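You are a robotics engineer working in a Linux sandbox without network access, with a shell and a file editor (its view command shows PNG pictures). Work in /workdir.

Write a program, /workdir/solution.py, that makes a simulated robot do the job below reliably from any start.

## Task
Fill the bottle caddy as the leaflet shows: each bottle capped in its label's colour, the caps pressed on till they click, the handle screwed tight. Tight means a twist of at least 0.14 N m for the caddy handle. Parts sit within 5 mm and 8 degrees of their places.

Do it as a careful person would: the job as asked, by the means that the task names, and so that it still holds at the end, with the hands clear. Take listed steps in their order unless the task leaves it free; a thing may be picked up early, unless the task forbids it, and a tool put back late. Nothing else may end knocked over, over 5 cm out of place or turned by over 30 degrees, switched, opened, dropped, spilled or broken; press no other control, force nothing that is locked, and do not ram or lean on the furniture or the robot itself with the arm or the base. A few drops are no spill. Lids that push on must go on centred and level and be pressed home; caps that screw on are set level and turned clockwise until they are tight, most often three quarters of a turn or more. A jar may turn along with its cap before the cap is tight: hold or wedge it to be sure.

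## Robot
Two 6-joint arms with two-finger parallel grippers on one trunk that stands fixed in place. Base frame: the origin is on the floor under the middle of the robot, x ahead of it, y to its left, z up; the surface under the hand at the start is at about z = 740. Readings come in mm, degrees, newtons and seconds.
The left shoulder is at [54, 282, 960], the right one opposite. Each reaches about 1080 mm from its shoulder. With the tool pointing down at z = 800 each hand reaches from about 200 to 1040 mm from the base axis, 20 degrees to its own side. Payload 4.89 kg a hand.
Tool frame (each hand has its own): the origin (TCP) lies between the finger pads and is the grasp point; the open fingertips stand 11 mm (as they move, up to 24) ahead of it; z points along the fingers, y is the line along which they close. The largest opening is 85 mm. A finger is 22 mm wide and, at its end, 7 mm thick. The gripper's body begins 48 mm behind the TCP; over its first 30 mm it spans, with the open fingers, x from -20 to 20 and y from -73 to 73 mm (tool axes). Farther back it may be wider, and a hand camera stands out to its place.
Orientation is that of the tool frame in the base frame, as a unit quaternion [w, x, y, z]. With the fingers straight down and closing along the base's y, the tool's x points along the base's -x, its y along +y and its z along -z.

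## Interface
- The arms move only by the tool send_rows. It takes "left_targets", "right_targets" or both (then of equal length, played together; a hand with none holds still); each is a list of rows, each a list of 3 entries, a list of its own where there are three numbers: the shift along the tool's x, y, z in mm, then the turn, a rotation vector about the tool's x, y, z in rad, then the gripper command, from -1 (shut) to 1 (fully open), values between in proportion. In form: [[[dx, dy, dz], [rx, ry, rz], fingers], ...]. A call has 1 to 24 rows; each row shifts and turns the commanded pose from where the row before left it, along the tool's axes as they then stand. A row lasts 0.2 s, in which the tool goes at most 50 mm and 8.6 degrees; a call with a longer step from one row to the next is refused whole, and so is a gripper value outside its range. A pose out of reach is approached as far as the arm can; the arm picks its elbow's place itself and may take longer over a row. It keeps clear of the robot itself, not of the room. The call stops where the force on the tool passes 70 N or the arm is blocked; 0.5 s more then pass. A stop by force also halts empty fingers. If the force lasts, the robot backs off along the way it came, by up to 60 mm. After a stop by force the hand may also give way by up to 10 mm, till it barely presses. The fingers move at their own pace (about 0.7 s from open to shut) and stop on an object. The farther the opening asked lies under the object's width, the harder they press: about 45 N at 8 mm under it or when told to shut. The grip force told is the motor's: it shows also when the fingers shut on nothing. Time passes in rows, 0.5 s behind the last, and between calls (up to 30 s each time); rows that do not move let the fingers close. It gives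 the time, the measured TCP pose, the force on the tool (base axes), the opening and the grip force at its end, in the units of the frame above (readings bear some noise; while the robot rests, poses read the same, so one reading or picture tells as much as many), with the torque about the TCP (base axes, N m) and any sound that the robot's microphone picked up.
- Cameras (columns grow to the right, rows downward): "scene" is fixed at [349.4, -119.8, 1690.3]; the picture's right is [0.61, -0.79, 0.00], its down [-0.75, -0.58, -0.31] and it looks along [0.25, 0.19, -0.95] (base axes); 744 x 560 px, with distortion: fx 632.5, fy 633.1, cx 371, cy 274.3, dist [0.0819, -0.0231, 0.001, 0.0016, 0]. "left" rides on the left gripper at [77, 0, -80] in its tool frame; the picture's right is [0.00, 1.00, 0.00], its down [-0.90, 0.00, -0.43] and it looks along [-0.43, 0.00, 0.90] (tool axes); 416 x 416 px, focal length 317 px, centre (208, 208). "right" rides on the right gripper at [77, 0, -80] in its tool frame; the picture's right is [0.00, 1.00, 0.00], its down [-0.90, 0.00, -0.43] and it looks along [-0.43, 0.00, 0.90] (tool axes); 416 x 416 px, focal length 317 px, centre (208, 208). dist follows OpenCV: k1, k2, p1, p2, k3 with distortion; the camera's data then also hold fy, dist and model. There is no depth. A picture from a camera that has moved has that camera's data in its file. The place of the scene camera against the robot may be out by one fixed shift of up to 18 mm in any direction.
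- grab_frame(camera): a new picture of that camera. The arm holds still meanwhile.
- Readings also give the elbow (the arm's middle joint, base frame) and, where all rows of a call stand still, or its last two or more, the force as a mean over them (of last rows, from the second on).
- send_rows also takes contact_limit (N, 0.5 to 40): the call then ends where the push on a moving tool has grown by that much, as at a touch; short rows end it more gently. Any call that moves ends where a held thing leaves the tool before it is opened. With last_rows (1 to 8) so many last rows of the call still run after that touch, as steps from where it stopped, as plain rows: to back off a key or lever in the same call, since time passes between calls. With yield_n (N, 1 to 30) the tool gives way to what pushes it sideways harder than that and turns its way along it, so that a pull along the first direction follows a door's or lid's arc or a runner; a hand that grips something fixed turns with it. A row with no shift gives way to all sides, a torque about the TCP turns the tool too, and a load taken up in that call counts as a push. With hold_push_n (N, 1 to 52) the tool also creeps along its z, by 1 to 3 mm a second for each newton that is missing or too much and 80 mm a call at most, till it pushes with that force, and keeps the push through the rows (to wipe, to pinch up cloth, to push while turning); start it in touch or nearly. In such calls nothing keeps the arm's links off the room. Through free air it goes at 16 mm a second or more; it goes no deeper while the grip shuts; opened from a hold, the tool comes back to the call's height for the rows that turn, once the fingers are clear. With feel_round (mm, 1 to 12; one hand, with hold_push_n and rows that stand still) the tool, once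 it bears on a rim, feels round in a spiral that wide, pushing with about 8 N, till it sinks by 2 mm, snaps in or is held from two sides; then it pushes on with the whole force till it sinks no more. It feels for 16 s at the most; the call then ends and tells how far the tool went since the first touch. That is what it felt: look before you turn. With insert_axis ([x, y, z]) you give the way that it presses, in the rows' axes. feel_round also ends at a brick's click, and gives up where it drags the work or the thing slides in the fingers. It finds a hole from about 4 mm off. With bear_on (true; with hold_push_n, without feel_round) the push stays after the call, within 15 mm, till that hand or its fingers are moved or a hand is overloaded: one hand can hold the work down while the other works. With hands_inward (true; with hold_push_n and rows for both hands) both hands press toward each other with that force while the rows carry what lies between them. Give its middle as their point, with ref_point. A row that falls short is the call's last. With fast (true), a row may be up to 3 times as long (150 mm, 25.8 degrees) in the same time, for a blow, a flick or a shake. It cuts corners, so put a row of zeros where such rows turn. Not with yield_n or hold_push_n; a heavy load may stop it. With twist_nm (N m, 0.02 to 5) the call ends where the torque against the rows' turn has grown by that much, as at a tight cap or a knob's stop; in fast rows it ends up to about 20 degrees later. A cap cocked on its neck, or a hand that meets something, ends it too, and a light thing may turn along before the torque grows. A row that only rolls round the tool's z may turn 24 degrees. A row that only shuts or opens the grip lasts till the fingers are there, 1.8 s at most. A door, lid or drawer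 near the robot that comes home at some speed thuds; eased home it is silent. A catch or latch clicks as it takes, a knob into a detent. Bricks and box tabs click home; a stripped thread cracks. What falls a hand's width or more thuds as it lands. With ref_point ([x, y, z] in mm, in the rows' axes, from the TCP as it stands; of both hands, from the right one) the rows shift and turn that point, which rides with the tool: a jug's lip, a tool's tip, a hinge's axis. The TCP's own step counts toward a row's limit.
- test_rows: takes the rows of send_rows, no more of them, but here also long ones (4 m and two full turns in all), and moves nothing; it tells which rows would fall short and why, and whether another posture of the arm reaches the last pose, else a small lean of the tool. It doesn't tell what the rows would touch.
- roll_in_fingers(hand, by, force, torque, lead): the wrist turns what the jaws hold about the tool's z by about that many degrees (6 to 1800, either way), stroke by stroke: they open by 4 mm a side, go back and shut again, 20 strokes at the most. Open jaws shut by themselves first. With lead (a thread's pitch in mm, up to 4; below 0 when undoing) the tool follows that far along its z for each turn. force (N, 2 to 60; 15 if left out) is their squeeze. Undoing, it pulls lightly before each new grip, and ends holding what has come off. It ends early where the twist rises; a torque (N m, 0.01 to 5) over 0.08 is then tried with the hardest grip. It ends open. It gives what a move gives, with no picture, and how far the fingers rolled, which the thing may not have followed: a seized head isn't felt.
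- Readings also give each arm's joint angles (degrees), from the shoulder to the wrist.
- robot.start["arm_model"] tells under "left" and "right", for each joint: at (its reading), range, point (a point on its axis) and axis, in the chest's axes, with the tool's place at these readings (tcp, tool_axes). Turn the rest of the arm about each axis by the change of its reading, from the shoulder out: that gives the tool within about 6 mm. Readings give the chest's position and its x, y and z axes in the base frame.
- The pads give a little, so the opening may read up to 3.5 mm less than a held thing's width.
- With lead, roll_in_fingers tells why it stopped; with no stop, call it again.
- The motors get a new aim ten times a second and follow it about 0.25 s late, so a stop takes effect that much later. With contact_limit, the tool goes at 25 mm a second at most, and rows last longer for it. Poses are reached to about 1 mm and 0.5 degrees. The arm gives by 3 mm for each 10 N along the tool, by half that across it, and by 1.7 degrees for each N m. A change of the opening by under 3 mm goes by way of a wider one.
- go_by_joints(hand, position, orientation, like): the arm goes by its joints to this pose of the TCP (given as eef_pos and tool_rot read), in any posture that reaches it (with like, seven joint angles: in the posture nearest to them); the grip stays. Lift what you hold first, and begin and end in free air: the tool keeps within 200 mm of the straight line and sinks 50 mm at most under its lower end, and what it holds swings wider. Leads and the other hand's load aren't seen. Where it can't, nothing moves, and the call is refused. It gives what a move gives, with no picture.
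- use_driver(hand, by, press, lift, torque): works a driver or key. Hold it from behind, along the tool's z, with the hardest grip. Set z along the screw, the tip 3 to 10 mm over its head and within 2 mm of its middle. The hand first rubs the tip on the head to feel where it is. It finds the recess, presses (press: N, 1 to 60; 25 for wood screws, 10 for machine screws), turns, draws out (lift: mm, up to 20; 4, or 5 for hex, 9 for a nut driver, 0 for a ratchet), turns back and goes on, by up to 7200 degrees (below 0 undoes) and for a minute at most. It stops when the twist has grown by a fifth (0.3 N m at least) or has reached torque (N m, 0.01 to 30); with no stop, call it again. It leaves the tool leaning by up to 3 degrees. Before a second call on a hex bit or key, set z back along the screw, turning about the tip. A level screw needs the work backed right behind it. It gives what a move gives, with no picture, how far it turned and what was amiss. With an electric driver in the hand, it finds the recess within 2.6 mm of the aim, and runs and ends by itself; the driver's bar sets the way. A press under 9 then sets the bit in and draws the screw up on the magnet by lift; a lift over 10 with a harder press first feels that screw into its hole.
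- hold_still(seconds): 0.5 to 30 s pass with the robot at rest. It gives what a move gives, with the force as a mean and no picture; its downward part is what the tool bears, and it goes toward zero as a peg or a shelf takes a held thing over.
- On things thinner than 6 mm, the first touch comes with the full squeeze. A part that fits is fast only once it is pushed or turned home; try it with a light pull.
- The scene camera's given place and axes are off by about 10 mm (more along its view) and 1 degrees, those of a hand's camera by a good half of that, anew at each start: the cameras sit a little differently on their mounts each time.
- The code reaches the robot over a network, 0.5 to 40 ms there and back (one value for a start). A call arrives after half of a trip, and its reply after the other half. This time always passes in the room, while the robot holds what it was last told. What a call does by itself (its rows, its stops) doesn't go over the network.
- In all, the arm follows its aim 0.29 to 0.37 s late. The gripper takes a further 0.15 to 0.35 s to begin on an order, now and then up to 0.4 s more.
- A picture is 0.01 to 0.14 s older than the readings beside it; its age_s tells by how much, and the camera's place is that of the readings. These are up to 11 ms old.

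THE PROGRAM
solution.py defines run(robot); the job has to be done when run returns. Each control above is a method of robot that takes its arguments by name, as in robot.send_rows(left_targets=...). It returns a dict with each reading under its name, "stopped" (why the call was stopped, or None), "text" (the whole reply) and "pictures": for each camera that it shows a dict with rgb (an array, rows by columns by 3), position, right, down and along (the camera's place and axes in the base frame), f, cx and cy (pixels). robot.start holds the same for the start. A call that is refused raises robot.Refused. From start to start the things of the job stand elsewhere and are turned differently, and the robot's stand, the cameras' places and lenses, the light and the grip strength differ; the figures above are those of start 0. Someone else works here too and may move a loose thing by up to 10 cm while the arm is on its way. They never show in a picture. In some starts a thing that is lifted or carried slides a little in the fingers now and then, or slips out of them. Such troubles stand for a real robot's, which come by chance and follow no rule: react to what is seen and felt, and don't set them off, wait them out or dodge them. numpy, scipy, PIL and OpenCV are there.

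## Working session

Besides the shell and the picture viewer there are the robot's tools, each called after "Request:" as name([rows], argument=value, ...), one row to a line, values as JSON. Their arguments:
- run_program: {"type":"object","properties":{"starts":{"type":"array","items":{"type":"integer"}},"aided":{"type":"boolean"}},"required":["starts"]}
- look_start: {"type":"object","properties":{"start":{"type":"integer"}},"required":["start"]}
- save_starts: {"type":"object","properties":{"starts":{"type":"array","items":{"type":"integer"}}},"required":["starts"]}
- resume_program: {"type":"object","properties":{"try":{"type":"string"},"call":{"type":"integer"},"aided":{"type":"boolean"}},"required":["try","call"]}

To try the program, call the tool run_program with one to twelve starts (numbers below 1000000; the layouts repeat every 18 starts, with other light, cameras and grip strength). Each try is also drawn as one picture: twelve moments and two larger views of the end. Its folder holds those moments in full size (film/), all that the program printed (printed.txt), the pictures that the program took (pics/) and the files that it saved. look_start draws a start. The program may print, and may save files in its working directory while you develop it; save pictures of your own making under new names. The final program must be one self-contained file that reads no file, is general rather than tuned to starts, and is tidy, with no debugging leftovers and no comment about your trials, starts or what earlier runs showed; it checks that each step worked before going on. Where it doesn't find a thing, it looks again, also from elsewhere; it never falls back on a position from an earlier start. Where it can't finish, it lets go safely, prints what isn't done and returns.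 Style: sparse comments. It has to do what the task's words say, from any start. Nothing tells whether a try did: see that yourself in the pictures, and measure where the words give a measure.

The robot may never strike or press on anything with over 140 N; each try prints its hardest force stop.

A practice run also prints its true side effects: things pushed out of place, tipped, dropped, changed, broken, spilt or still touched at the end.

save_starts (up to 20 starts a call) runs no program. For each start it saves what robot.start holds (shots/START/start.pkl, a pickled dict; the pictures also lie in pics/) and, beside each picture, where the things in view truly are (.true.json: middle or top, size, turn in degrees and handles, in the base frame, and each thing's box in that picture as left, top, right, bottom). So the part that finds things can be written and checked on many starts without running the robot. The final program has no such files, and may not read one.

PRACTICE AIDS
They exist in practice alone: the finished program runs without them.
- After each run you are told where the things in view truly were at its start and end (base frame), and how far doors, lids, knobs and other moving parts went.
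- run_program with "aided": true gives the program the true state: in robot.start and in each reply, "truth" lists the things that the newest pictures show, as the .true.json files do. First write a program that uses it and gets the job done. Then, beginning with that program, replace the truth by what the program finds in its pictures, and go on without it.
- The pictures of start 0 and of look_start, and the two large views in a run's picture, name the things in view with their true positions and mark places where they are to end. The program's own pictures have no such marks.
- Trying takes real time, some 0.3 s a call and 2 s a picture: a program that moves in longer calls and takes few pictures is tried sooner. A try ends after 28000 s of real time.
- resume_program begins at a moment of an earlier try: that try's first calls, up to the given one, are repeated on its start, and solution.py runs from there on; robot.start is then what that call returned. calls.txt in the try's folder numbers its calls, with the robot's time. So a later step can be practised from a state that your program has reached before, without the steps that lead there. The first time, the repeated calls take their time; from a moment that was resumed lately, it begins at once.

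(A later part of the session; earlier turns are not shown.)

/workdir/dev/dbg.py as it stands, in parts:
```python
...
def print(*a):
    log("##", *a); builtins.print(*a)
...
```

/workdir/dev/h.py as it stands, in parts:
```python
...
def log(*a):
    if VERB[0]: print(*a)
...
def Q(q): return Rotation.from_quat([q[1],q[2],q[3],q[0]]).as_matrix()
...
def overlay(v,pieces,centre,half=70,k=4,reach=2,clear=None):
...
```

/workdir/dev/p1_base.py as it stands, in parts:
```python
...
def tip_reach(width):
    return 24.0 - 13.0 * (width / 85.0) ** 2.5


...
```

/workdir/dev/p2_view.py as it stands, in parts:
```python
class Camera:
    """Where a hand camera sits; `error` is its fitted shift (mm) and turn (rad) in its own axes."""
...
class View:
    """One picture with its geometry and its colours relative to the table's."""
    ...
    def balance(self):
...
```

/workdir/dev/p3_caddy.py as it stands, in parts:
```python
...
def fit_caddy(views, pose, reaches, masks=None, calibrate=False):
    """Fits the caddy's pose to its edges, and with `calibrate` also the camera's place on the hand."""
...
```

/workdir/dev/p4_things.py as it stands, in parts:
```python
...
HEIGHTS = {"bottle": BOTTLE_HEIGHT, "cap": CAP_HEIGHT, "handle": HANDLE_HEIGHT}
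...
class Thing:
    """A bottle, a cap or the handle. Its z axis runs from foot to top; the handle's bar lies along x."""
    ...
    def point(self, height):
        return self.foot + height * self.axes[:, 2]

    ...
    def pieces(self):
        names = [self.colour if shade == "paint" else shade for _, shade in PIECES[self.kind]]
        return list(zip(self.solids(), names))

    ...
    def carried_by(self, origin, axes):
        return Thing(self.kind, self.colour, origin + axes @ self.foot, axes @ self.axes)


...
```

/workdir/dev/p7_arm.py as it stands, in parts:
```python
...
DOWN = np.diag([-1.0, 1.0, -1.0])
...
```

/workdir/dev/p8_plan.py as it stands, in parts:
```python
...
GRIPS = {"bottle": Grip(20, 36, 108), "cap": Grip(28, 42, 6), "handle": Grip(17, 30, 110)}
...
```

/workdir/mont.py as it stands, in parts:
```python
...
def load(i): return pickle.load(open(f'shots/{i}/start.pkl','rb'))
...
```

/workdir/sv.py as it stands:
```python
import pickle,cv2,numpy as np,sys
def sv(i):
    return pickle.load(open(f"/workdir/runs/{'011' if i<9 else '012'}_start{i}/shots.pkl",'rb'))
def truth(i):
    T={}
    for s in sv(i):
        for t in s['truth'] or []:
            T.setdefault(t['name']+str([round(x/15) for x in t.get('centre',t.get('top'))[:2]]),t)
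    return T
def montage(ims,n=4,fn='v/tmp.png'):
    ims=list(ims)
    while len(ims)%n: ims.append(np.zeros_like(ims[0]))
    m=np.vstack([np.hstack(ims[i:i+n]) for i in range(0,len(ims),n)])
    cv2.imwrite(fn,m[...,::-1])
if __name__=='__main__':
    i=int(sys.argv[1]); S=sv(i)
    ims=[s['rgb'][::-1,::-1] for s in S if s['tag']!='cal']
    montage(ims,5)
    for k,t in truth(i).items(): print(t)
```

View /workdir/runs/013_start0/film.png

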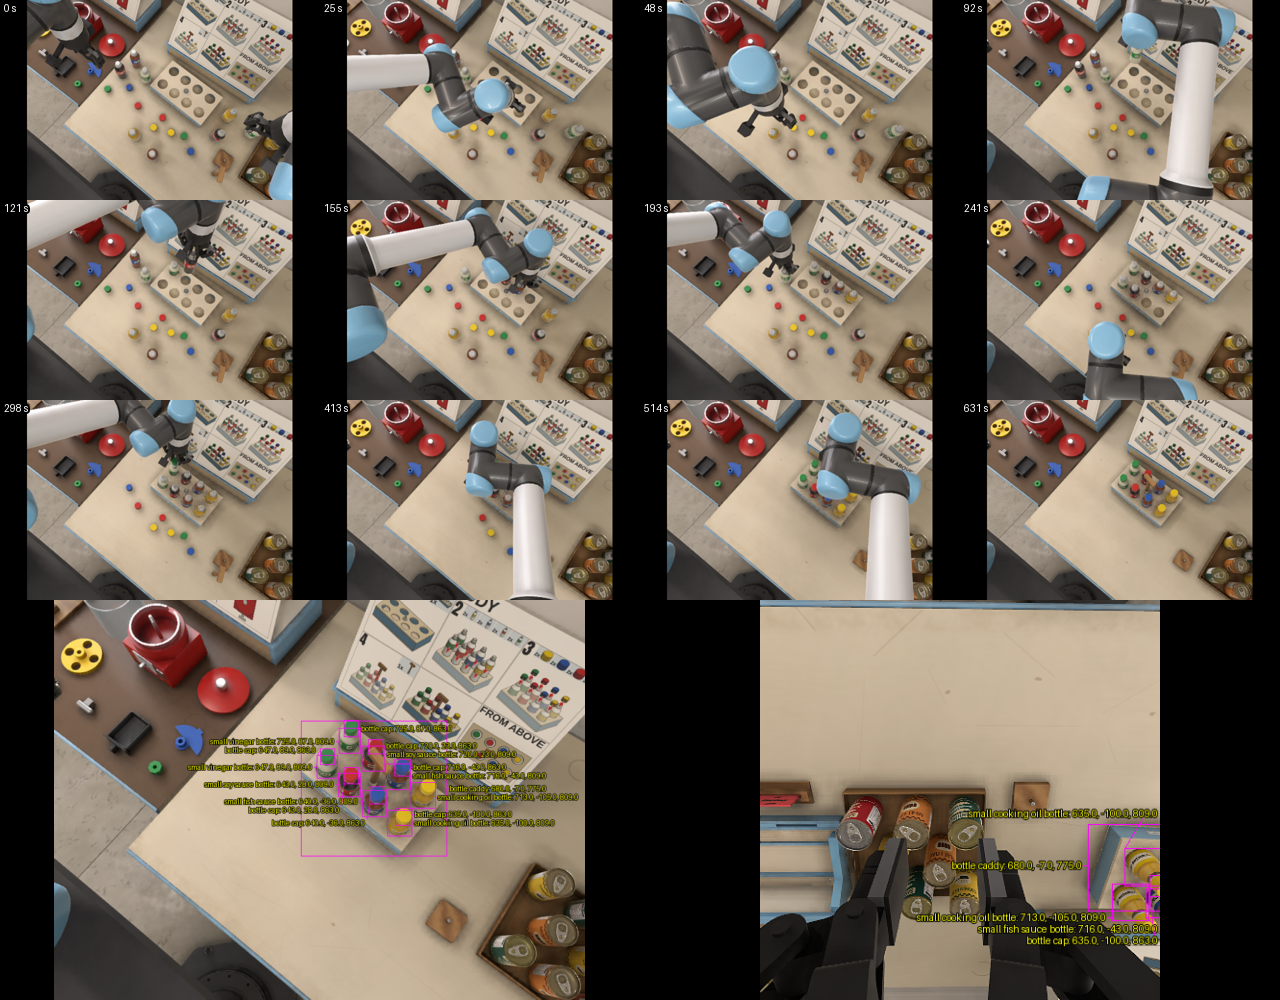

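```bash
cd /workdir/runs/013_start0; ls; tail -1 log.txt; echo; grep -v "^    " log.txt | grep -v cand | cut -c1-150 | awk '{printf "%s", ($1=="take"? "\n":" |") $0}' | sed 's/  */ /g' | cut -c1-330; echo; tail -75 log.txt | cut -c1-190
```

```text
calls.txt
film
film.png
log.txt
pics
printed.txt
solution.py
tape.pkl
real 835.0636184215546 cpu 48.700208842
 |calibrated right [680.2 -5.8 -3.1] 0.66 [ 5.8 0. -6.8 -0. 0. -0. ] |calibrated left [680. -5.6 -3.1] 0.77 [-3.6 -0. 1.7 -0. 0. -0. ] |stand [799. -34.8 -0. ] ['green', 'green', 'red', 'red', 'blue', 'blue', 'yellow', 'yellow']
take green bottle [ 700.8 -313.2 740. ] right [ 700.8 -313.2 871.7 0. 0. 0. ] 12.0 | seen [-0.3 0.6 0. ] 0.39 0.0 | seen [-0. -0.1 0. ] 0.48 0.0 | seen [-0.4 0.1 0. ] 0.58 0.0 | in hand [ 6.9 -12.4 -3.4] 0.44 | caddy [ 0.5 -0.1 0. ] 0.63 | placed [0.7 1.8 0. ] 0.45
take red bottle [587.8 277.9 740. ] left [587.8 277.9 871.7 0. 0. 0. ] 12.0 | seen [ 1. -0.1 0. ] 0.58 0.0 | seen [ 0. -0.1 0. ] 0.73 0.0 | seen [-0.1 -0.1 0. ] 0.57 0.0 | in hand [ 0.1 -0.1 -0.3] 0.65 | caddy [0.1 0. 0.1] 0.72 | placed [0.5 0.7 0. ] 0.63
take blue bottle [668.3 259.1 740. ] left [668.3 259.1 871.7 0. 0. 0. ] 12.0 | seen [ 0.2 -0.1 0. ] 0.55 0.0 | seen [ 0. -0.3 0. ] 0.72 0.0 | seen [ 0. -0. 0.] 0.67 0.0 | in hand [-0. -0. -0.4] 0.64 | caddy [ 0.1 -0.2 0.1] 0.77 | placed [-0.5 -2. 0. ] 0.58
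take yellow bottle [ 701.7 -203.1 740. ] right [ 701.7 -203.1 871.7 0. 0. 0. ] 12.0 | seen [-0.2 -0.4 0. ] 0.74 0.0 | seen [ 0.2 -0.1 0. ] 0.81 0.0 | seen [-0. 0.3 0. ] 0.71 0.0 | in hand [ 0.9 -1.9 -9. ] 0.67 | caddy [-0.1 -0.1 0.2] 0.66 | placed [ 0.8 -0.4 0. ] 0.69
take green bottle [633.4 174.4 740. ] left [633.4 174.4 871.7 0. 0. 0. ] 12.0 | seen [-1. -0.8 0. ] 0.47 0.0 | seen [1.3 0.1 0. ] 0.54 0.0 | seen [-0.1 -0.1 0. ] 0.62 0.0 | in hand [ 0.9 -1.9 -10.1] 0.45 | caddy [-0.4 0.1 0.3] 0.65 | placed [-1.4 -2.2 0. ] 0.4
take red bottle [ 604.6 -209.4 740. ] right [ 604.6 -209.4 871.7 0. 0. 0. ] 12.0 | seen [ 0.1 -0.4 0. ] 0.57 0.0 | seen [-0. -0.3 0. ] 0.6 0.0 | seen [-0.2 0.3 0. ] 0.62 0.0 | in hand [ 0.8 -1.8 -10.7] 0.39 | caddy [-1. 0.1 0.1] 0.59 | placed [-0.4 1.6 0. ] 0.61
take blue bottle [390.5 -51.6 740. ] right [390.5 -51.6 871.7 0. 0. 0. ] 12.0 | seen [-0.5 0. 0. ] 0.43 0.0 | seen [0.3 0.4 0. ] 0.62 0.0 | seen [ 0.1 -0.2 0. ] 0.58 0.0 | in hand [ 11.6 -16.4 -13.6] 0.47 | caddy [-0.9 0. 0. ] 0.61 | placed [ 0.5 -0.3 0. ] 0.5
take yellow bottle [408.3 54.6 740. ] left [408.3 54.6 871.7 0. 0. 0. ] 12.0 | seen [ 0.3 -0.7 0. ] 0.75 0.0 | seen [-0.3 0.3 0. ] 0.8 0.0 | seen [0.1 0.2 0. ] 0.78 0.0 | in hand [ 1.3 -2.5 -10.5] 0.57 | caddy [-1. -0.2 0.1] 0.72 | placed [-0.2 -0.3 0. ] 0.67
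take green cap [495.3 283.5 740. ] left [495.3 283.5 769.2 -60. 0. 0. ] 10.3 | seen [0.4 0. 0. ] 1.0 0.0 | seen [ 0.4 -0.5 0. ] 0.66 0.0 | seen [-0.5 0.4 0. ] 0.69 0.0 | in hand [-2.2 2.3 -0.6] 0.92 | caddy [-0.1 0.1 0. ] 1.05 | neck [0.6 1.4 0. ] 0.46 | placed [1.9 0.7 0. ] 0.67
take red cap [515.2 127.8 740. ] left [515.2 127.8 769.2 0. 0. 0. ] 10.9 | seen [ 0.4 -0.2 0. ] 0.98 0.0 | seen [ 0.7 -0. 0. ] 0.65 0.0 | seen [0.1 0.1 0. ] 0.75 0.0 | in hand [-1.1 1.8 -2.1] 0.95 | caddy [-0.1 0.1 -0. ] 0.78 | neck [0.4 0.8 0. ] 0.64 | placed [-0. 0.7 0. ] 0.93
take blue cap [557.8 211.3 740. ] left [557.8 211.3 769.2 0. 0. 0. ] 10.9 | seen [ 0.5 -0.5 0. ] 0.94 0.0 | seen [0.4 0.2 0. ] 0.66 0.0 | seen [-0.6 -0.2 0. ] 0.65 0.0 | in hand [-2. 2.1 -1.4] 0.93 | caddy [ 0.3 -0.1 -0. ] 0.85 | neck [-0.4 -2. 0. ] 0.58 | placed [-0.1 -2. 0. ] 1.0
take yellow cap [481. 15.8 740. ] right [481. 15.8 769.2 0. 0. 0. ] 10.9 | seen [0.2 0.1 0. ] 0.86 0.0 | seen [ 0.7 -0.5 0. ] 0.54 0.0 | seen [-0.2 0.2 0. ] 0.5 0.0 | in hand [-1.4 2.4 0. ] 0.96 | caddy [ 0.1 -0. 0.1] 0.95 | neck [ 0.5 -0.5 0. ] 0.69 | placed [-0.2 0.5 0. ] 0.71
take green cap [ 528.6 -105.5 740. ] right [ 528.6 -105.5 769.2 -30. 0. 0. ] 10.6 | seen [-0. -0. 0.] 0.92 0.0 | seen [0.5 0.2 0. ] 0.49 0.0 | seen [-0.1 -0.5 0. ] 0.49 0.0 | in hand [-1.7 3.3 -0.4] 0.51 | caddy [-1.4 0.2 -0. ] 1.0 | neck [-1.8 -1.7 0. ] 0.41 | placed [-0.1 -1.8 0. ] 0.6
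take red cap [537.6 10.9 740. ] left [537.6 10.9 769.2 0. 0. 0. ] 10.9 | seen [-0.1 -0.2 0. ] 0.98 0.0 | seen [0.5 0.2 0. ] 0.61 0.0 | seen [-0.2 0.1 0. ] 0.61 0.0 | in hand [-1.6 2.6 -0.5] 0.6 | caddy [-1. 0.4 0.1] 0.97 | neck [0. 1.6 0. ] 0.6 | placed [-2. 1.4 0. ] 0.85
take blue cap [ 494.6 -162.5 740. ] right [ 494.6 -162.5 769.2 0. 0. 0. ] 10.9 | seen [ 0.4 -0.1 0. ] 0.9 0.0 | seen [0.2 0.1 0. ] 0.55 0.0 | seen [ 0. -0. 0.] 0.55 0.0 | in hand [ 8.3 -14.6 -9.7] 0.33 | caddy [-1.5 0.2 -0. ] 0.74 | neck [ 0.2 -0.1 0. ] 0.51 | placed [-0.9 1. 0. ] 0.88
take yellow cap [507.7 -55.6 740. ] right [507.7 -55.6 769.2 0. 0. 0. ] 10.9 | seen [-0.3 0.7 0. ] 0.84 0.0 | seen [ 0.9 -0.1 0. ] 0.57 0.0 | seen [-0. -0. 0.] 0.57 0.0 | in hand [ 6.9 -11.4 -10.1] 0.56 | caddy [-4. 0.5 1.5] 0.35 | neck [-0.2 -0.1 0. ] 0.61 | placed [-0.8 0.6 0. ] 0.53
take handle [ 480.3 -283.2 740. ] right [ 480.3 -283.2 873.8 16. 0. 0. ] 11.8 | seen [-0.5 0.2 0. ] 0.69 0.4 | seen [-0.2 -0. 0. ] 0.53 0.3 | seen [0.3 0.2 0. ] 0.65 0.1 | in hand [-1.5 1.4 0.3] 0.74 | caddy [-0.4 -0.1 -0.1] 0.97 | placed [ 0. -1.3 0. ] 0.75 |## 17 done |real 835.0636184215546 cpu 48.700208842

    r 500.8 [ 479.8 -283.   898.4   16.1   -0.1   -0.1] F [-0.1, 0.5, 0.7] T [0.04, 0.0, -0.04] w 30.6   
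    r 502.4 [ 479.5 -283.4  873.5   15.6    0.2    0.3] F [-0.8, 0.5, 0.0] T [0.01, -0.03, 0.0] w 30.6 {'contact_limit': 4}  
    pic 392
  seen [0.3 0.2 0. ] 0.65 0.1
    r 504.0 [ 479.5 -283.5  873.5   15.6    0.2    0.3] F [-0.1, 0.5, 0.6] T [-0.02, 0.02, -0.03] w 17.2   
    r 506.0 [ 479.8 -283.   944.8   15.6    0.5   -0.1] F [-0.3, -0.4, -0.1] T [0.02, 0.0, 0.01] w 17.2   
    r 507.4 [ 479.2 -283.  1035.2   15.6    0.6    0.1] F [0.3, -0.3, -0.1] T [0.0, -0.05, 0.02] w 17.2   
    r 510.4 [ 678.8   -5.8 1034.3    0.2   -0.2   -0.1] F [0.4, 0.6, 0.5] T [-0.02, -0.02, -0.01] w 17.2   
    r 511.2 [ 680.3   -6.6 1015.6   -0.2    0.2    0.3] F [-1.2, -0.2, -0.3] T [-0.03, -0.02, 0.03] w 17.2   
    pic 398
  in hand [-1.5  1.4  0.3] 0.74
  caddy [-0.4 -0.1 -0.1] 0.97
    # 399
    r 514.3 [678.7  -5.5 950.8  80.2   0.4   0. ] F [-0.3, -0.3, 0.2] T [0.0, 0.03, -0.03] w 17.2   
    r 515.1 [680.   -5.6 951.8  80.    0.4   0. ] F [0.0, -0.5, 0.0] T [0.01, 0.05, 0.01] w 17.2   
    r 515.9 [680.5  -6.5 952.7  80.    0.4   0. ] F [0.2, -0.6, 0.2] T [0.01, -0.02, -0.02] w 16.7   
    r 516.7 [680.2  -5.7 952.8  80.   -0.   -0.3] F [-0.4, 0.0, -0.2] T [0.0, -0.02, -0.03] w 16.7   
    r 517.5 [680.2  -5.8 952.4  80.1   0.3   0.1] F [0.0, -0.3, -0.2] T [0.03, 0.0, 0.0] w 16.7   
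    r 519.5 [680.   -6.7 940.1  80.    0.1  -0.1] F [-1.1, 0.7, -0.4] T [-0.02, 0.03, -0.01] w 16.7 {'contact_limit': 3}  
    r 525.0 [680.2  -5.  935.  -92.8   0.2  -0. ] F [0.7, 3.3, 4.5] T [-0.04, 0.06, 0.07] w 16.7 {'hold_push_n': 5, 'twist_nm': 0.2}  
    r 525.7 [ 680.3   -5.   935.  -100.3    0.3   -0. ] F [1.8, 4.0, 5.2] T [-0.09, 0.09, -0.01] w 16.7 {'hold_push_n': 5, 'twist_nm': 0.2}  
    r 527.8 [ 680.2   -4.9  934.8 -100.3    0.2   -0. ] F [0.5, 0.9, 0.4] T [-0.02, 0.0, 0.02] w 85.0   
    r 530.2 [679.4  -9.4 926.7  80.2   0.1   0.2] F [-0.1, -0.5, 0.0] T [0.01, 0.0, 0.02] w 85.0   
    # 409
    r 532.0 [679.6  -8.9 927.1  80.    0.1   0.2] F [-0.8, -0.2, -0.1] T [0.03, 0.02, 0.0] w 16.7   
    r 537.5 [680.4  -3.  926.4 -92.8   0.4   0.1] F [-0.9, 8.8, 4.7] T [0.23, -0.04, 0.01] w 16.7 {'hold_push_n': 5, 'twist_nm': 0.2}  
    r 538.3 [680.7  -3.1 926.4 -99.8   0.4   0.2] F [1.3, 6.6, 5.2] T [0.18, 0.05, -0.01] w 16.7 {'hold_push_n': 5, 'twist_nm': 0.2}  
    r 540.3 [ 680.8   -2.9  926.5 -100.     0.3    0.2] F [-0.3, -0.9, 0.1] T [0.01, -0.01, -0.05] w 85.0   
    r 542.7 [680.2 -10.3 926.7  80.3   0.1   0.1] F [-0.7, 0.3, 0.4] T [-0.02, -0.03, 0.0] w 85.0   
    r 544.3 [679.3 -10.3 926.7  80.3   0.    0.2] F [-0.5, 0.3, 0.8] T [0.04, 0.02, -0.01] w 16.7   
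    r 549.7 [680.7  -3.1 926.1 -92.8   0.1   0.1] F [3.7, 11.2, 4.4] T [-0.17, 0.18, 0.04] w 16.7 {'hold_push_n': 5, 'twist_nm': 0.2}  
    r 550.6 [ 681.2   -3.2  926.1 -100.     0.1    0.1] F [2.6, 8.4, 4.9] T [0.21, -0.1, 0.02] w 16.7 {'hold_push_n': 5, 'twist_nm': 0.2}  
    r 552.6 [ 681.4   -3.   926.3 -100.     0.     0.2] F [0.8, 0.0, -0.1] T [-0.02, 0.02, 0.01] w 85.0   
    r 555.0 [679.3 -10.7 925.5  80.1   0.2   0.1] F [0.4, 0.3, 0.4] T [-0.02, 0.03, -0.01] w 85.0   
    # 419
    r 556.8 [680.  -11.3 925.5  80.    0.3  -0. ] F [2.0, -0.3, -0.7] T [-0.01, -0.04, 0.01] w 17.0   
    r 562.2 [680.7  -3.9 924.8 -92.9   0.4   0.2] F [7.9, 7.3, 4.1] T [0.04, -0.08, 0.11] w 17.0 {'hold_push_n': 5, 'twist_nm': 0.2}  
    r 563.0 [ 681.1   -3.9  924.8 -100.1    0.3    0.2] F [8.6, 4.1, 5.3] T [0.03, -0.1, 0.08] w 17.0 {'hold_push_n': 5, 'twist_nm': 0.2}  
    r 565.4 [ 681.1   -3.6  924.9 -100.1    0.2    0.1] F [-0.8, 0.4, -0.3] T [-0.04, 0.0, 0.02] w 84.9   
    r 567.8 [676.9  -9.2 925.4  80.    0.2  -0. ] F [-0.3, 0.8, 0.4] T [0.0, 0.01, -0.01] w 84.9   
    r 569.8 [679.3 -10.  925.5  79.9   0.1  -0.1] F [7.4, 0.9, -0.3] T [0.01, -0.14, 0.0] w 17.0   
    r 575.2 [680.5  -4.9 924.6 -92.6   0.2   0.1] F [7.5, 4.3, 5.9] T [0.04, -0.05, 0.04] w 17.0 {'hold_push_n': 5, 'twist_nm': 0.2}  
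    r 576.0 [680.8  -4.9 924.5 -99.7   0.2   0.1] F [7.3, 4.6, 5.8] T [0.05, -0.07, 0.08] w 17.0 {'hold_push_n': 5, 'twist_nm': 0.2}  
    r 578.6 [681.   -4.8 924.5 -99.7   0.2  -0. ] F [-0.3, -0.4, -0.4] T [-0.01, -0.03, 0.02] w 85.3   
    r 581.0 [677.5  -7.8 925.5  80.2   0.3   0.4] F [0.1, -0.1, -0.5] T [0.01, 0.02, -0.02] w 85.3   
    # 429
    r 583.0 [679.7  -8.3 925.8  80.    0.3   0.1] F [6.7, -0.4, -0.2] T [0.03, -0.18, 0.02] w 16.9   
    r 588.4 [680.2  -6.8 925.1 -92.4   0.2   0.2] F [7.7, -0.9, 5.0] T [0.13, -0.11, 0.02] w 16.9 {'hold_push_n': 5, 'twist_nm': 0.2}  
    r 589.2 [680.3  -6.8 925.1 -99.7   0.3   0.2] F [7.0, -1.6, 5.4] T [0.13, -0.09, 0.04] w 16.9 {'hold_push_n': 5, 'twist_nm': 0.2}  
    r 591.4 [680.4  -6.8 925.  -99.7   0.2   0.1] F [0.2, -0.2, 0.0] T [-0.03, 0.01, -0.01] w 85.0   
    r 593.8 [678.   -6.  925.9  80.    0.3   0.2] F [0.0, 0.4, -0.5] T [0.0, -0.01, -0.01] w 85.0   
    r 596.0 [680.   -6.4 926.3  80.    0.2  -0. ] F [5.2, -0.6, 0.4] T [-0.01, 0.16, 0.04] w 17.0   
    r 601.4 [680.1  -8.2 925.6 -92.8   0.1   0.1] F [5.0, -3.7, 5.5] T [-0.07, -0.22, 0.04] w 17.0 {'hold_push_n': 5, 'twist_nm': 0.2}  
    r 602.2 [680.   -8.1 925.6 -99.9   0.    0.2] F [4.9, -4.9, 3.3] T [0.06, -0.21, -0.02] w 17.0 {'hold_push_n': 5, 'twist_nm': 0.2}  
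    r 604.5 [680.   -8.2 925.5 -99.9   0.1   0.1] F [0.2, 0.3, 0.2] T [-0.02, 0.0, 0.01] w 84.9   
    r 607.0 [678.8  -3.9 926.3  80.    0.3   0.2] F [0.5, -0.4, 0.9] T [0.01, 0.0, -0.03] w 84.9   
    # 439
    r 608.9 [680.2  -4.4 926.5  80.    0.2  -0. ] F [5.5, 1.0, -0.4] T [-0.01, -0.07, 0.01] w 17.0   
    r 614.2 [679.7 -10.1 925.8 -92.8   0.    0.2] F [4.3, -7.0, 3.5] T [-0.25, -0.08, 0.11] w 17.0 {'hold_push_n': 5, 'twist_nm': 0.2}  
    r 615.0 [679.4 -10.  925.8 -99.8   0.    0.2] F [0.4, -11.8, 5.5] T [0.12, 0.02, 0.04] w 17.0 {'hold_push_n': 5, 'twist_nm': 0.2}  
    r 617.0 [679.4 -10.2 925.6 -99.8   0.    0. ] F [-0.7, -0.1, -0.1] T [-0.01, -0.02, 0.04] w 85.1   
    r 619.4 [678.8  -3.4 926.3  80.3  -0.1   0.2] F [-0.3, 0.3, -0.3] T [-0.02, 0.0, 0.0] w 85.1   
    r 621.2 [680.5  -3.6 926.4  80.2  -0.1   0.1] F [3.9, 1.0, 0.2] T [-0.03, -0.02, -0.01] w 16.8   
    r 622.1 [680.8  -3.6 926.4  77.   -0.2   0. ] F [1.5, -1.0, 0.0] T [0.07, 0.02, -0.2] w 16.8 {'hold_push_n': 5, 'twist_nm': 0.2} stopped in row 2 (right hand): the torque grew by the amo
    r 623.0 [680.9  -3.6 926.4  76.4  -0.2   0. ] F [0.5, -1.0, -1.7] T [-0.02, 0.0, 0.23] w 16.8   
    r 623.7 [680.9  -3.6 926.4  74.8  -0.1  -0.1] F [1.8, -2.1, 0.3] T [0.0, 0.01, 0.24] w 16.8   
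    r 624.5 [681.   -3.6 926.4  73.4  -0.2   0. ] F [2.5, -2.7, -0.5] T [0.01, 0.04, 0.27] w 16.8   
    # 449
    r 625.9 [680.4  -3.  926.6  72.9   0.    0. ] F [0.3, -1.1, -0.7] T [0.0, 0.02, -0.02] w 30.5   
    r 627.3 [680.1  -3.2 986.5  72.9   0.    0. ] F [-0.7, 0.1, -0.1] T [-0.03, 0.0, 0.03] w 30.5   
    pic 451
  placed [ 0.  -1.3  0. ] 0.75
    r 630.6 [ 400.9 -420.4 1128.1   -0.1   -0.1    0.3] F [0.4, -0.1, -0.6] T [0.0, 0.0, -0.02] w 30.5   
## 17 done
real 835.0636184215546 cpu 48.700208842
```

```bash
cd /workdir/dev; cat > tape.py <<'E'
from h import *
import re
def tape(run):
    """views by call number, the log lines, cameras"""
    d=glob.glob(f'/workdir/runs/{run}*')[0] if '_' not in run else f'/workdir/runs/{run}'
    T=pickle.load(open(d+'/tape.pkl','rb')); L=open(d+'/log.txt').read().split('\n')
    cams={}; V={}; last=T[0][2]
    for k,(n,kw,r) in enumerate(T):
        if n=='grab_frame':
            h=kw['camera']; p=r['pictures'][h]
            if h not in cams: cams[h]=Camera(p,np.array(last[h+'_eef_pos']),Q(last[h+'_tool_rot']))
            V[k]=(p,h,last[h+'_eef_pos'],last[h+'_width'])
        elif n!='start': last=r
    def view(k):
        p,h,tcp,w=V[k]; v=View(p,cams[h],tcp,w); v.hand=h; v.k=k; return v
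    cad=None
    for h in('right','left'):
        W=[view(k) for k in V if V[k][1]==h][:5] if 0 else [view(k) for k in [k for k in V if V[k][1]==h][:5]]
        cad=np.array([float(x) for x in re.search(r'\[(.*?)\]',[l for l in L if l.startswith('calibrated '+h)][0]).group(1).split()])
        cad,_=fit_caddy(W,cad,(16,12,8,5,3),calibrate=True); cams[h].tint=np.median([v.tint for v in W],0)
        for v in W: v.balance()
        cad,_=fit_caddy(W,cad,(3,2,2),calibrate=True)
    return view,L,T,cad
def nums(s): return np.array([float(x) for x in re.findall(r'-?\d+\.?\d*(?:e-?\d+)?',s)])
def holds(L):
    """(kind, colour, pic before closing, pic in hand, line)"""
    out=[]; pic=None
    for l in L:
        if l.startswith('take'): w=l.split(); kind,col=('handle','') if w[1]=='handle' else (w[2],w[1])
        if l.startswith('    pic'): pic=int(l.split()[1])
        if l.startswith('  seen'): pre=pic
        if l.startswith('  in hand'): out.append((kind,col,pre,pic,l))
    return out
def nominal(v,kind,col):
    g=GRIPS[kind]; t=Thing(kind,col,np.array([0,0,tip_reach(g.width)+g.height]),DOWN.copy())
    return t.carried_by(v.tcp,v.tool)
E
cat > t16.py <<'E'
from tape import *
view,L,T,cad=tape(sys.argv[1]); H=holds(L); ims=[]
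for j in map(int,sys.argv[2:]):
    kind,col,pre,pic,l=H[j]; v=view(pic); t=nominal(v,kind,col); print(j,kind,col,pic,l)
    ims.append(overlay(v,t.pieces(),t.point(HEIGHTS[kind]*.65),half=80,k=2,reach=3))
montage(ims,4,'../v/tmp.png')
E
python3 t16.py 013_start0 0 1 3 4 5 6 8 12 13 14 15 16; cd ../runs/013_start3; grep -B12 -A3 "Looking" log.txt | cut -c1-150; grep -A100 "take handle" log.txt | tail -16 | cut -c1-170; grep -c . log.txt; grep "twist" log.txt | wc -l
```

```text
0 bottle green 68   in hand [  6.9 -12.4  -3.4] 0.44
1 bottle red 89   in hand [ 0.1 -0.1 -0.3] 0.65
3 bottle yellow 133   in hand [ 0.9 -1.9 -9. ] 0.67
4 bottle green 154   in hand [  0.9  -1.9 -10.1] 0.45
5 bottle red 173   in hand [  0.8  -1.8 -10.7] 0.39
6 bottle blue 193   in hand [ 11.6 -16.4 -13.6] 0.47
8 cap green 233   in hand [-2.2  2.3 -0.6] 0.92
12 cap green 317   in hand [-1.7  3.3 -0.4] 0.51
13 cap red 336   in hand [-1.6  2.6 -0.5] 0.6
14 cap blue 359   in hand [  8.3 -14.6  -9.7] 0.33
15 cap yellow 378   in hand [  6.9 -11.4 -10.1] 0.56
16 handle  398   in hand [-1.5  1.4  0.3] 0.74
    r 495.8 [ 687.1 -194.7  899.3   29.8   -0.     0.1] F [0.5, -0.5, -0.1] T [-0.01, -0.02, 0.01] w 42.0   
    pic 385
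  seen [-0.3 -0.1  0. ] 0.9 0.0
    r 497.6 [ 686.5 -195.6  791.3   30.2   -0.3    0.1] F [-0.5, -0.2, 0.2] T [-0.01, 0.01, -0.06] w 42.0   
    pic 387
  seen [0.  0.2 0. ] 0.62 0.0
    r 498.7 [ 684.9 -197.1  792.6   30.2   -0.3    0.1] F [-0.2, 0.2, 0.3] T [-0.01, -0.02, 0.0] w 42.0   
    # 389
    r 499.6 [ 685.2 -196.9  793.5   30.3    0.3   -0.2] F [-0.1, -0.4, -0.4] T [-0.02, -0.04, -0.03] w 42.0   
    r 501.3 [ 686.1 -195.3  766.5   29.8   -0.1   -0. ] F [-0.5, -0.2, -0.5] T [0.01, 0.02, 0.0] w 42.0 {'contact_limit': 4}  
    pic 391
  seen [ 0.2 -0.   0. ] 0.44 0.0
## Looking again: the blue cap is not where it was.
    r 502.7 [ 686.2 -195.4  766.5   29.8   -0.1   -0. ] F [0.2, 0.2, 0.0] T [0.0, -0.01, -0.02] w 46.0   
    r 505.0 [ 684.8 -194.9  923.5   29.8   -0.3    0.1] F [0.5, -0.6, 0.4] T [0.03, -0.02, -0.01] w 46.0   
    r 507.6 [ 531.7   65.3 1131.1    0.    -0.1   -0.3] F [-0.3, 0.4, 0.4] T [0.01, -0.01, 0.0] w 46.0   
    l 725.0 [622.2  72.2 925.7 -99.8   0.2   0.1] F [-0.2, 0.3, -0.1] T [-0.01, 0.01, -0.02] w 85.1   
    l 727.5 [619.1  75.8 926.9  79.7   0.3   0.4] F [0.0, 0.1, -0.4] T [-0.01, 0.0, 0.03] w 85.1   
    l 729.1 [621.6  75.5 927.4  79.9   0.4   0. ] F [7.1, -1.6, 1.1] T [-0.05, -0.06, 0.12] w 17.3   
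    # 529
    l 730.1 [622.4  74.8 926.7  74.2   0.2  -0. ] F [0.4, -0.6, -0.6] T [0.02, -0.07, -0.25] w 16.6 {'hold_push_n': 5, 'twist_nm': 0.2} stopped in row 3 (left hand): the 
    l 731.0 [622.4  74.8 926.7  73.8   0.2  -0. ] F [1.2, -0.3, -0.5] T [-0.03, -0.04, 0.25] w 16.6   
    l 731.9 [622.5  74.8 926.7  72.5   0.2  -0. ] F [0.3, -0.1, 0.0] T [-0.01, -0.01, 0.24] w 16.6   
    l 732.8 [622.4  74.9 926.6  71.    0.3  -0.1] F [2.3, -2.3, 0.6] T [-0.02, 0.01, 0.25] w 16.6   
    l 733.6 [622.5  74.9 926.6  69.9   0.3  -0.1] F [2.7, -1.7, 0.0] T [0.02, 0.02, 0.56] w 17.2   
    l 734.9 [621.8  75.9 926.9  68.9   0.3  -0.1] F [-0.1, 1.9, 0.5] T [0.0, -0.02, 0.03] w 29.6   
    l 736.5 [621.7  76.2 987.5  68.9   0.3  -0.1] F [0.2, -0.5, -0.5] T [0.0, -0.01, 0.01] w 29.6   
    pic 536
  placed [-0.9 -1.3  0. ] 0.86
    l 739.4 [ 402.4  420.2 1132.8    0.1   -0.1   -0.1] F [0.0, 0.7, -0.1] T [0.0, 0.0, 0.0] w 29.6   
## 17 done
real 958.9186816215515 cpu 61.066971279
745
17
```

View /workdir/v/tmp.png

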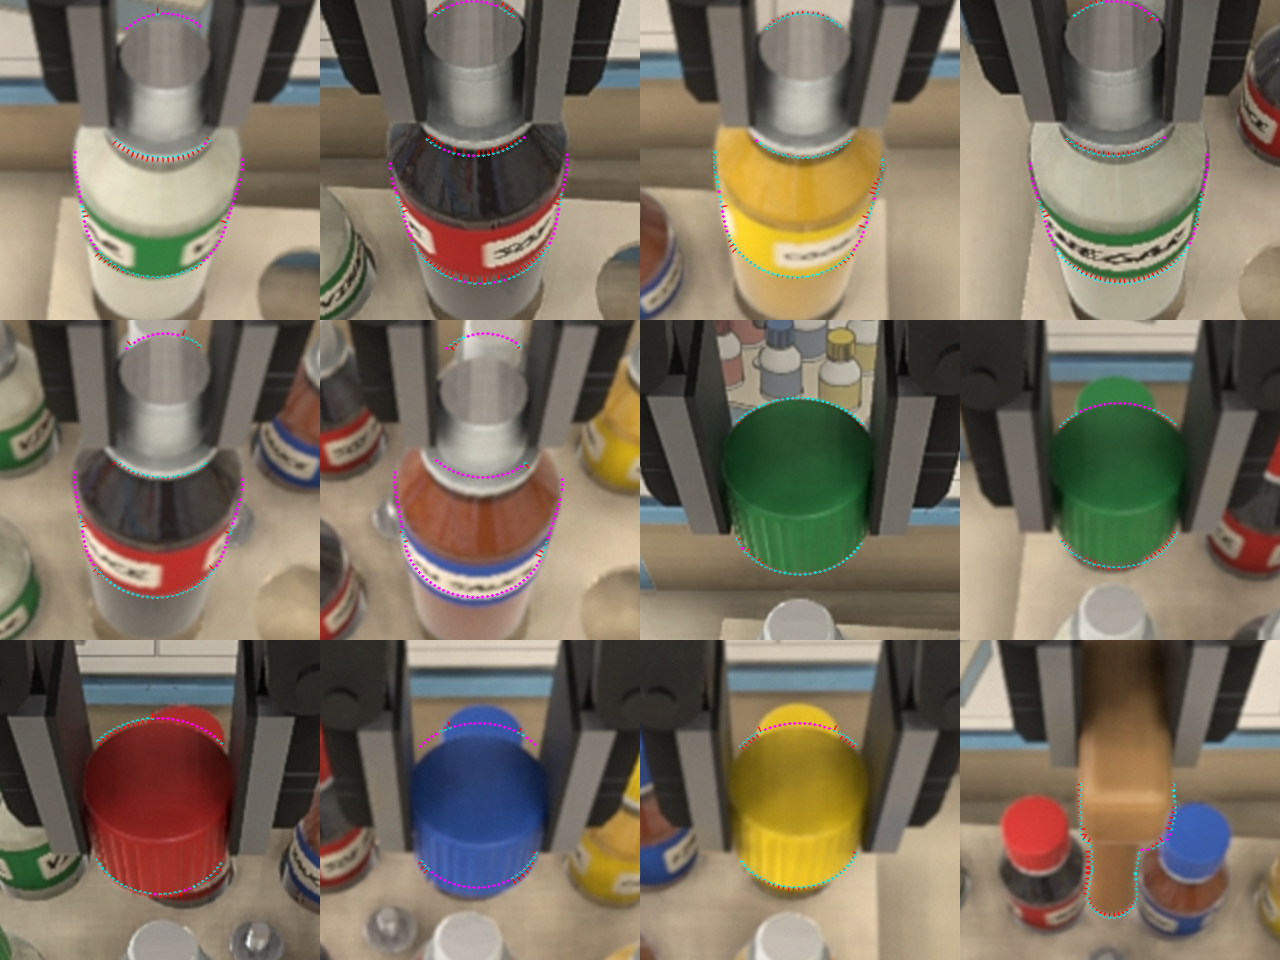

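```bash
cd /workdir/dev; cat > t17.py <<'E'
from h import *
T=pickle.load(open(f'/workdir/runs/{sys.argv[1]}/tape.pkl','rb')); h=sys.argv[2]; a,b=map(int,sys.argv[3:5])
np.set_printoptions(precision=1,floatmode='fixed',sign=' ')
p=np.array(T[0][2][h+'_eef_pos']); R=Q(T[0][2][h+'_tool_rot'])
for k,(n,kw,r) in enumerate(T):
    if n!='send_rows' or h+'_targets' not in kw: continue
    p0=p.copy()
    for d,w,g in kw[h+'_targets']: p=p+R@d; R=R@Rotation.from_rotvec(w).as_matrix()
    m=np.array(r[h+'_eef_pos']); M=Q(r[h+'_tool_rot'])
    if a<=k<=b: print(k,r['clock'],'cmd',p-p0,'e',m-p,'rot',np.degrees(Rotation.from_matrix(M@R.T).as_rotvec()),'STOP' if r['stopped'] else '')
    if r['stopped']: p,R=m,M
E
python3 t17.py 013_start0 left 25 112
```

```text
26 39.6 cmd [ 109.9   22.1 -120.5] e [ 0.5  0.6  0.9] rot [-0.2 -0.0  0.0] 
28 41.4 cmd [ 29.8  89.0  89.5] e [ 1.7  0.9 -0.5] rot [-0.2 -0.0  0.1] 
30 43.1 cmd [  39.0  150.1    1.6] e [ 1.0  1.5 -0.5] rot [-0.1 -0.0 -0.3] 
32 44.8 cmd [-169.5  -11.3  -20.6] e [ 0.8  0.9 -2.2] rot [ 0.1 -0.3 -0.0] 
34 46.4 cmd [-159.8  -28.8    2.5] e [ 3.1  1.4 -1.3] rot [ 0.0 -0.3  0.3] 
36 48.2 cmd [  -3.3 -180.4   -1.7] e [ 2.4 -1.5 -1.3] rot [ 0.1 -0.0  0.1] 
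38 50.8 cmd [-37.8 378.7  49.3] e [-0.4  0.9 -0.8] rot [-0.2  0.1 -0.2] 
75 103.6 cmd [ 0.0  0.0  0.0] e [-0.4  1.3 -1.3] rot [-0.1  0.2 -0.2] 
77 109.4 cmd [ 191.0 -144.2 -182.2] e [-1.0  0.7  0.5] rot [ 0.1  0.6 -0.4] 
79 110.7 cmd [  1.1  -0.5 -53.2] e [-0.9  1.2 -1.3] rot [-0.3  0.4 -0.0] 
81 111.7 cmd [-0.6 -0.5  1.8] e [-0.3  1.4 -0.9] rot [ 0.0  0.1 -0.3] 
82 113.3 cmd [ -0.5  -0.2 -24.4] e [-1.5  0.5 -1.8] rot [ 0.0  0.3 -0.0] 
84 114.9 cmd [ 0.0  0.0  0.0] e [-1.4  0.6 -1.7] rot [ 0.0  0.3 -0.0] 
85 116.7 cmd [-0.1  0.0 72.0] e [-2.0  1.7 -1.9] rot [ 0.0  0.3 -0.0] 
86 118.0 cmd [-0.5  0.0 88.2] e [-0.7  0.9 -3.7] rot [-0.0  0.4 -0.0] 
87 120.6 cmd [ 131.2 -252.8    2.8] e [-0.3  0.6 -3.6] rot [-0.1  0.3 -0.2] 
88 121.8 cmd [ -0.1   0.4 -88.1] e [-1.6  0.4 -2.9] rot [-0.2  0.1 -0.3] 
90 123.0 cmd [  0.9   0.0 -10.7] e [-2.5  0.5 -2.9] rot [ 0.1  0.3  0.2] 
91 123.8 cmd [ 0.6 -0.1  0.0] e [-1.6  0.5 -2.6] rot [-0.1  0.1 -0.1] 
92 124.6 cmd [-0.4 -0.0 -0.2] e [-1.2  0.5 -2.6] rot [-0.2  0.1 -0.1] 
93 125.4 cmd [-0.4 -0.0 -0.1] e [-1.6 -0.0 -2.9] rot [ 0.2  0.3 -0.2] 
94 126.2 cmd [ 0.1  0.3  0.1] e [-1.6  1.0 -2.4] rot [-0.0  0.1 -0.3] 
95 129.6 cmd [  0.2  -0.9 -60.4] e [-0.9  1.4  2.5] rot [-0.1  0.1  0.0] STOP
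96 130.8 cmd [ 0.0  0.0  0.0] e [-0.1  0.0  0.0] rot [ 0.0  0.0  0.0] 
97 132.4 cmd [  0.2   0.1  60.0] e [-2.4 -1.6  0.2] rot [ 0.0  0.0  0.0] 
99 134.4 cmd [-49.2 235.9   7.8] e [-1.6 -1.8  1.0] rot [-0.2  0.2 -0.2] 
101 135.8 cmd [ -0.4   0.3 -51.9] e [-0.4 -1.4  0.7] rot [ 0.1  0.1 -0.3] 
103 136.8 cmd [-1.4 -0.9  0.3] e [-0.3 -2.0  0.7] rot [ 0.1  0.3  0.0] 
104 138.4 cmd [  0.1   0.5 -24.0] e [-0.9 -1.0  0.8] rot [-0.0 -0.1 -0.1] 
106 140.0 cmd [ 0.0  0.0  0.0] e [-0.8 -1.0  0.9] rot [-0.0 -0.1 -0.1] 
107 142.0 cmd [-0.4  0.1 72.0] e [-0.4 -1.5  0.5] rot [-0.0 -0.1 -0.1] 
108 143.3 cmd [ 0.2 -0.0 88.4] e [ 0.4 -0.7  2.1] rot [-0.0 -0.1 -0.1] 
109 146.1 cmd [  47.4 -299.5   -1.7] e [-2.2 -0.2 -0.1] rot [ 0.1  0.0 -0.2] 
110 147.3 cmd [  2.0  -0.8 -84.7] e [-0.2 -1.2 -0.3] rot [ 0.1  0.1 -0.3] 
112 148.4 cmd [-2.1  1.2 -9.8] e [-1.4 -0.5 -0.2] rot [-0.1  0.1 -0.0] 
```

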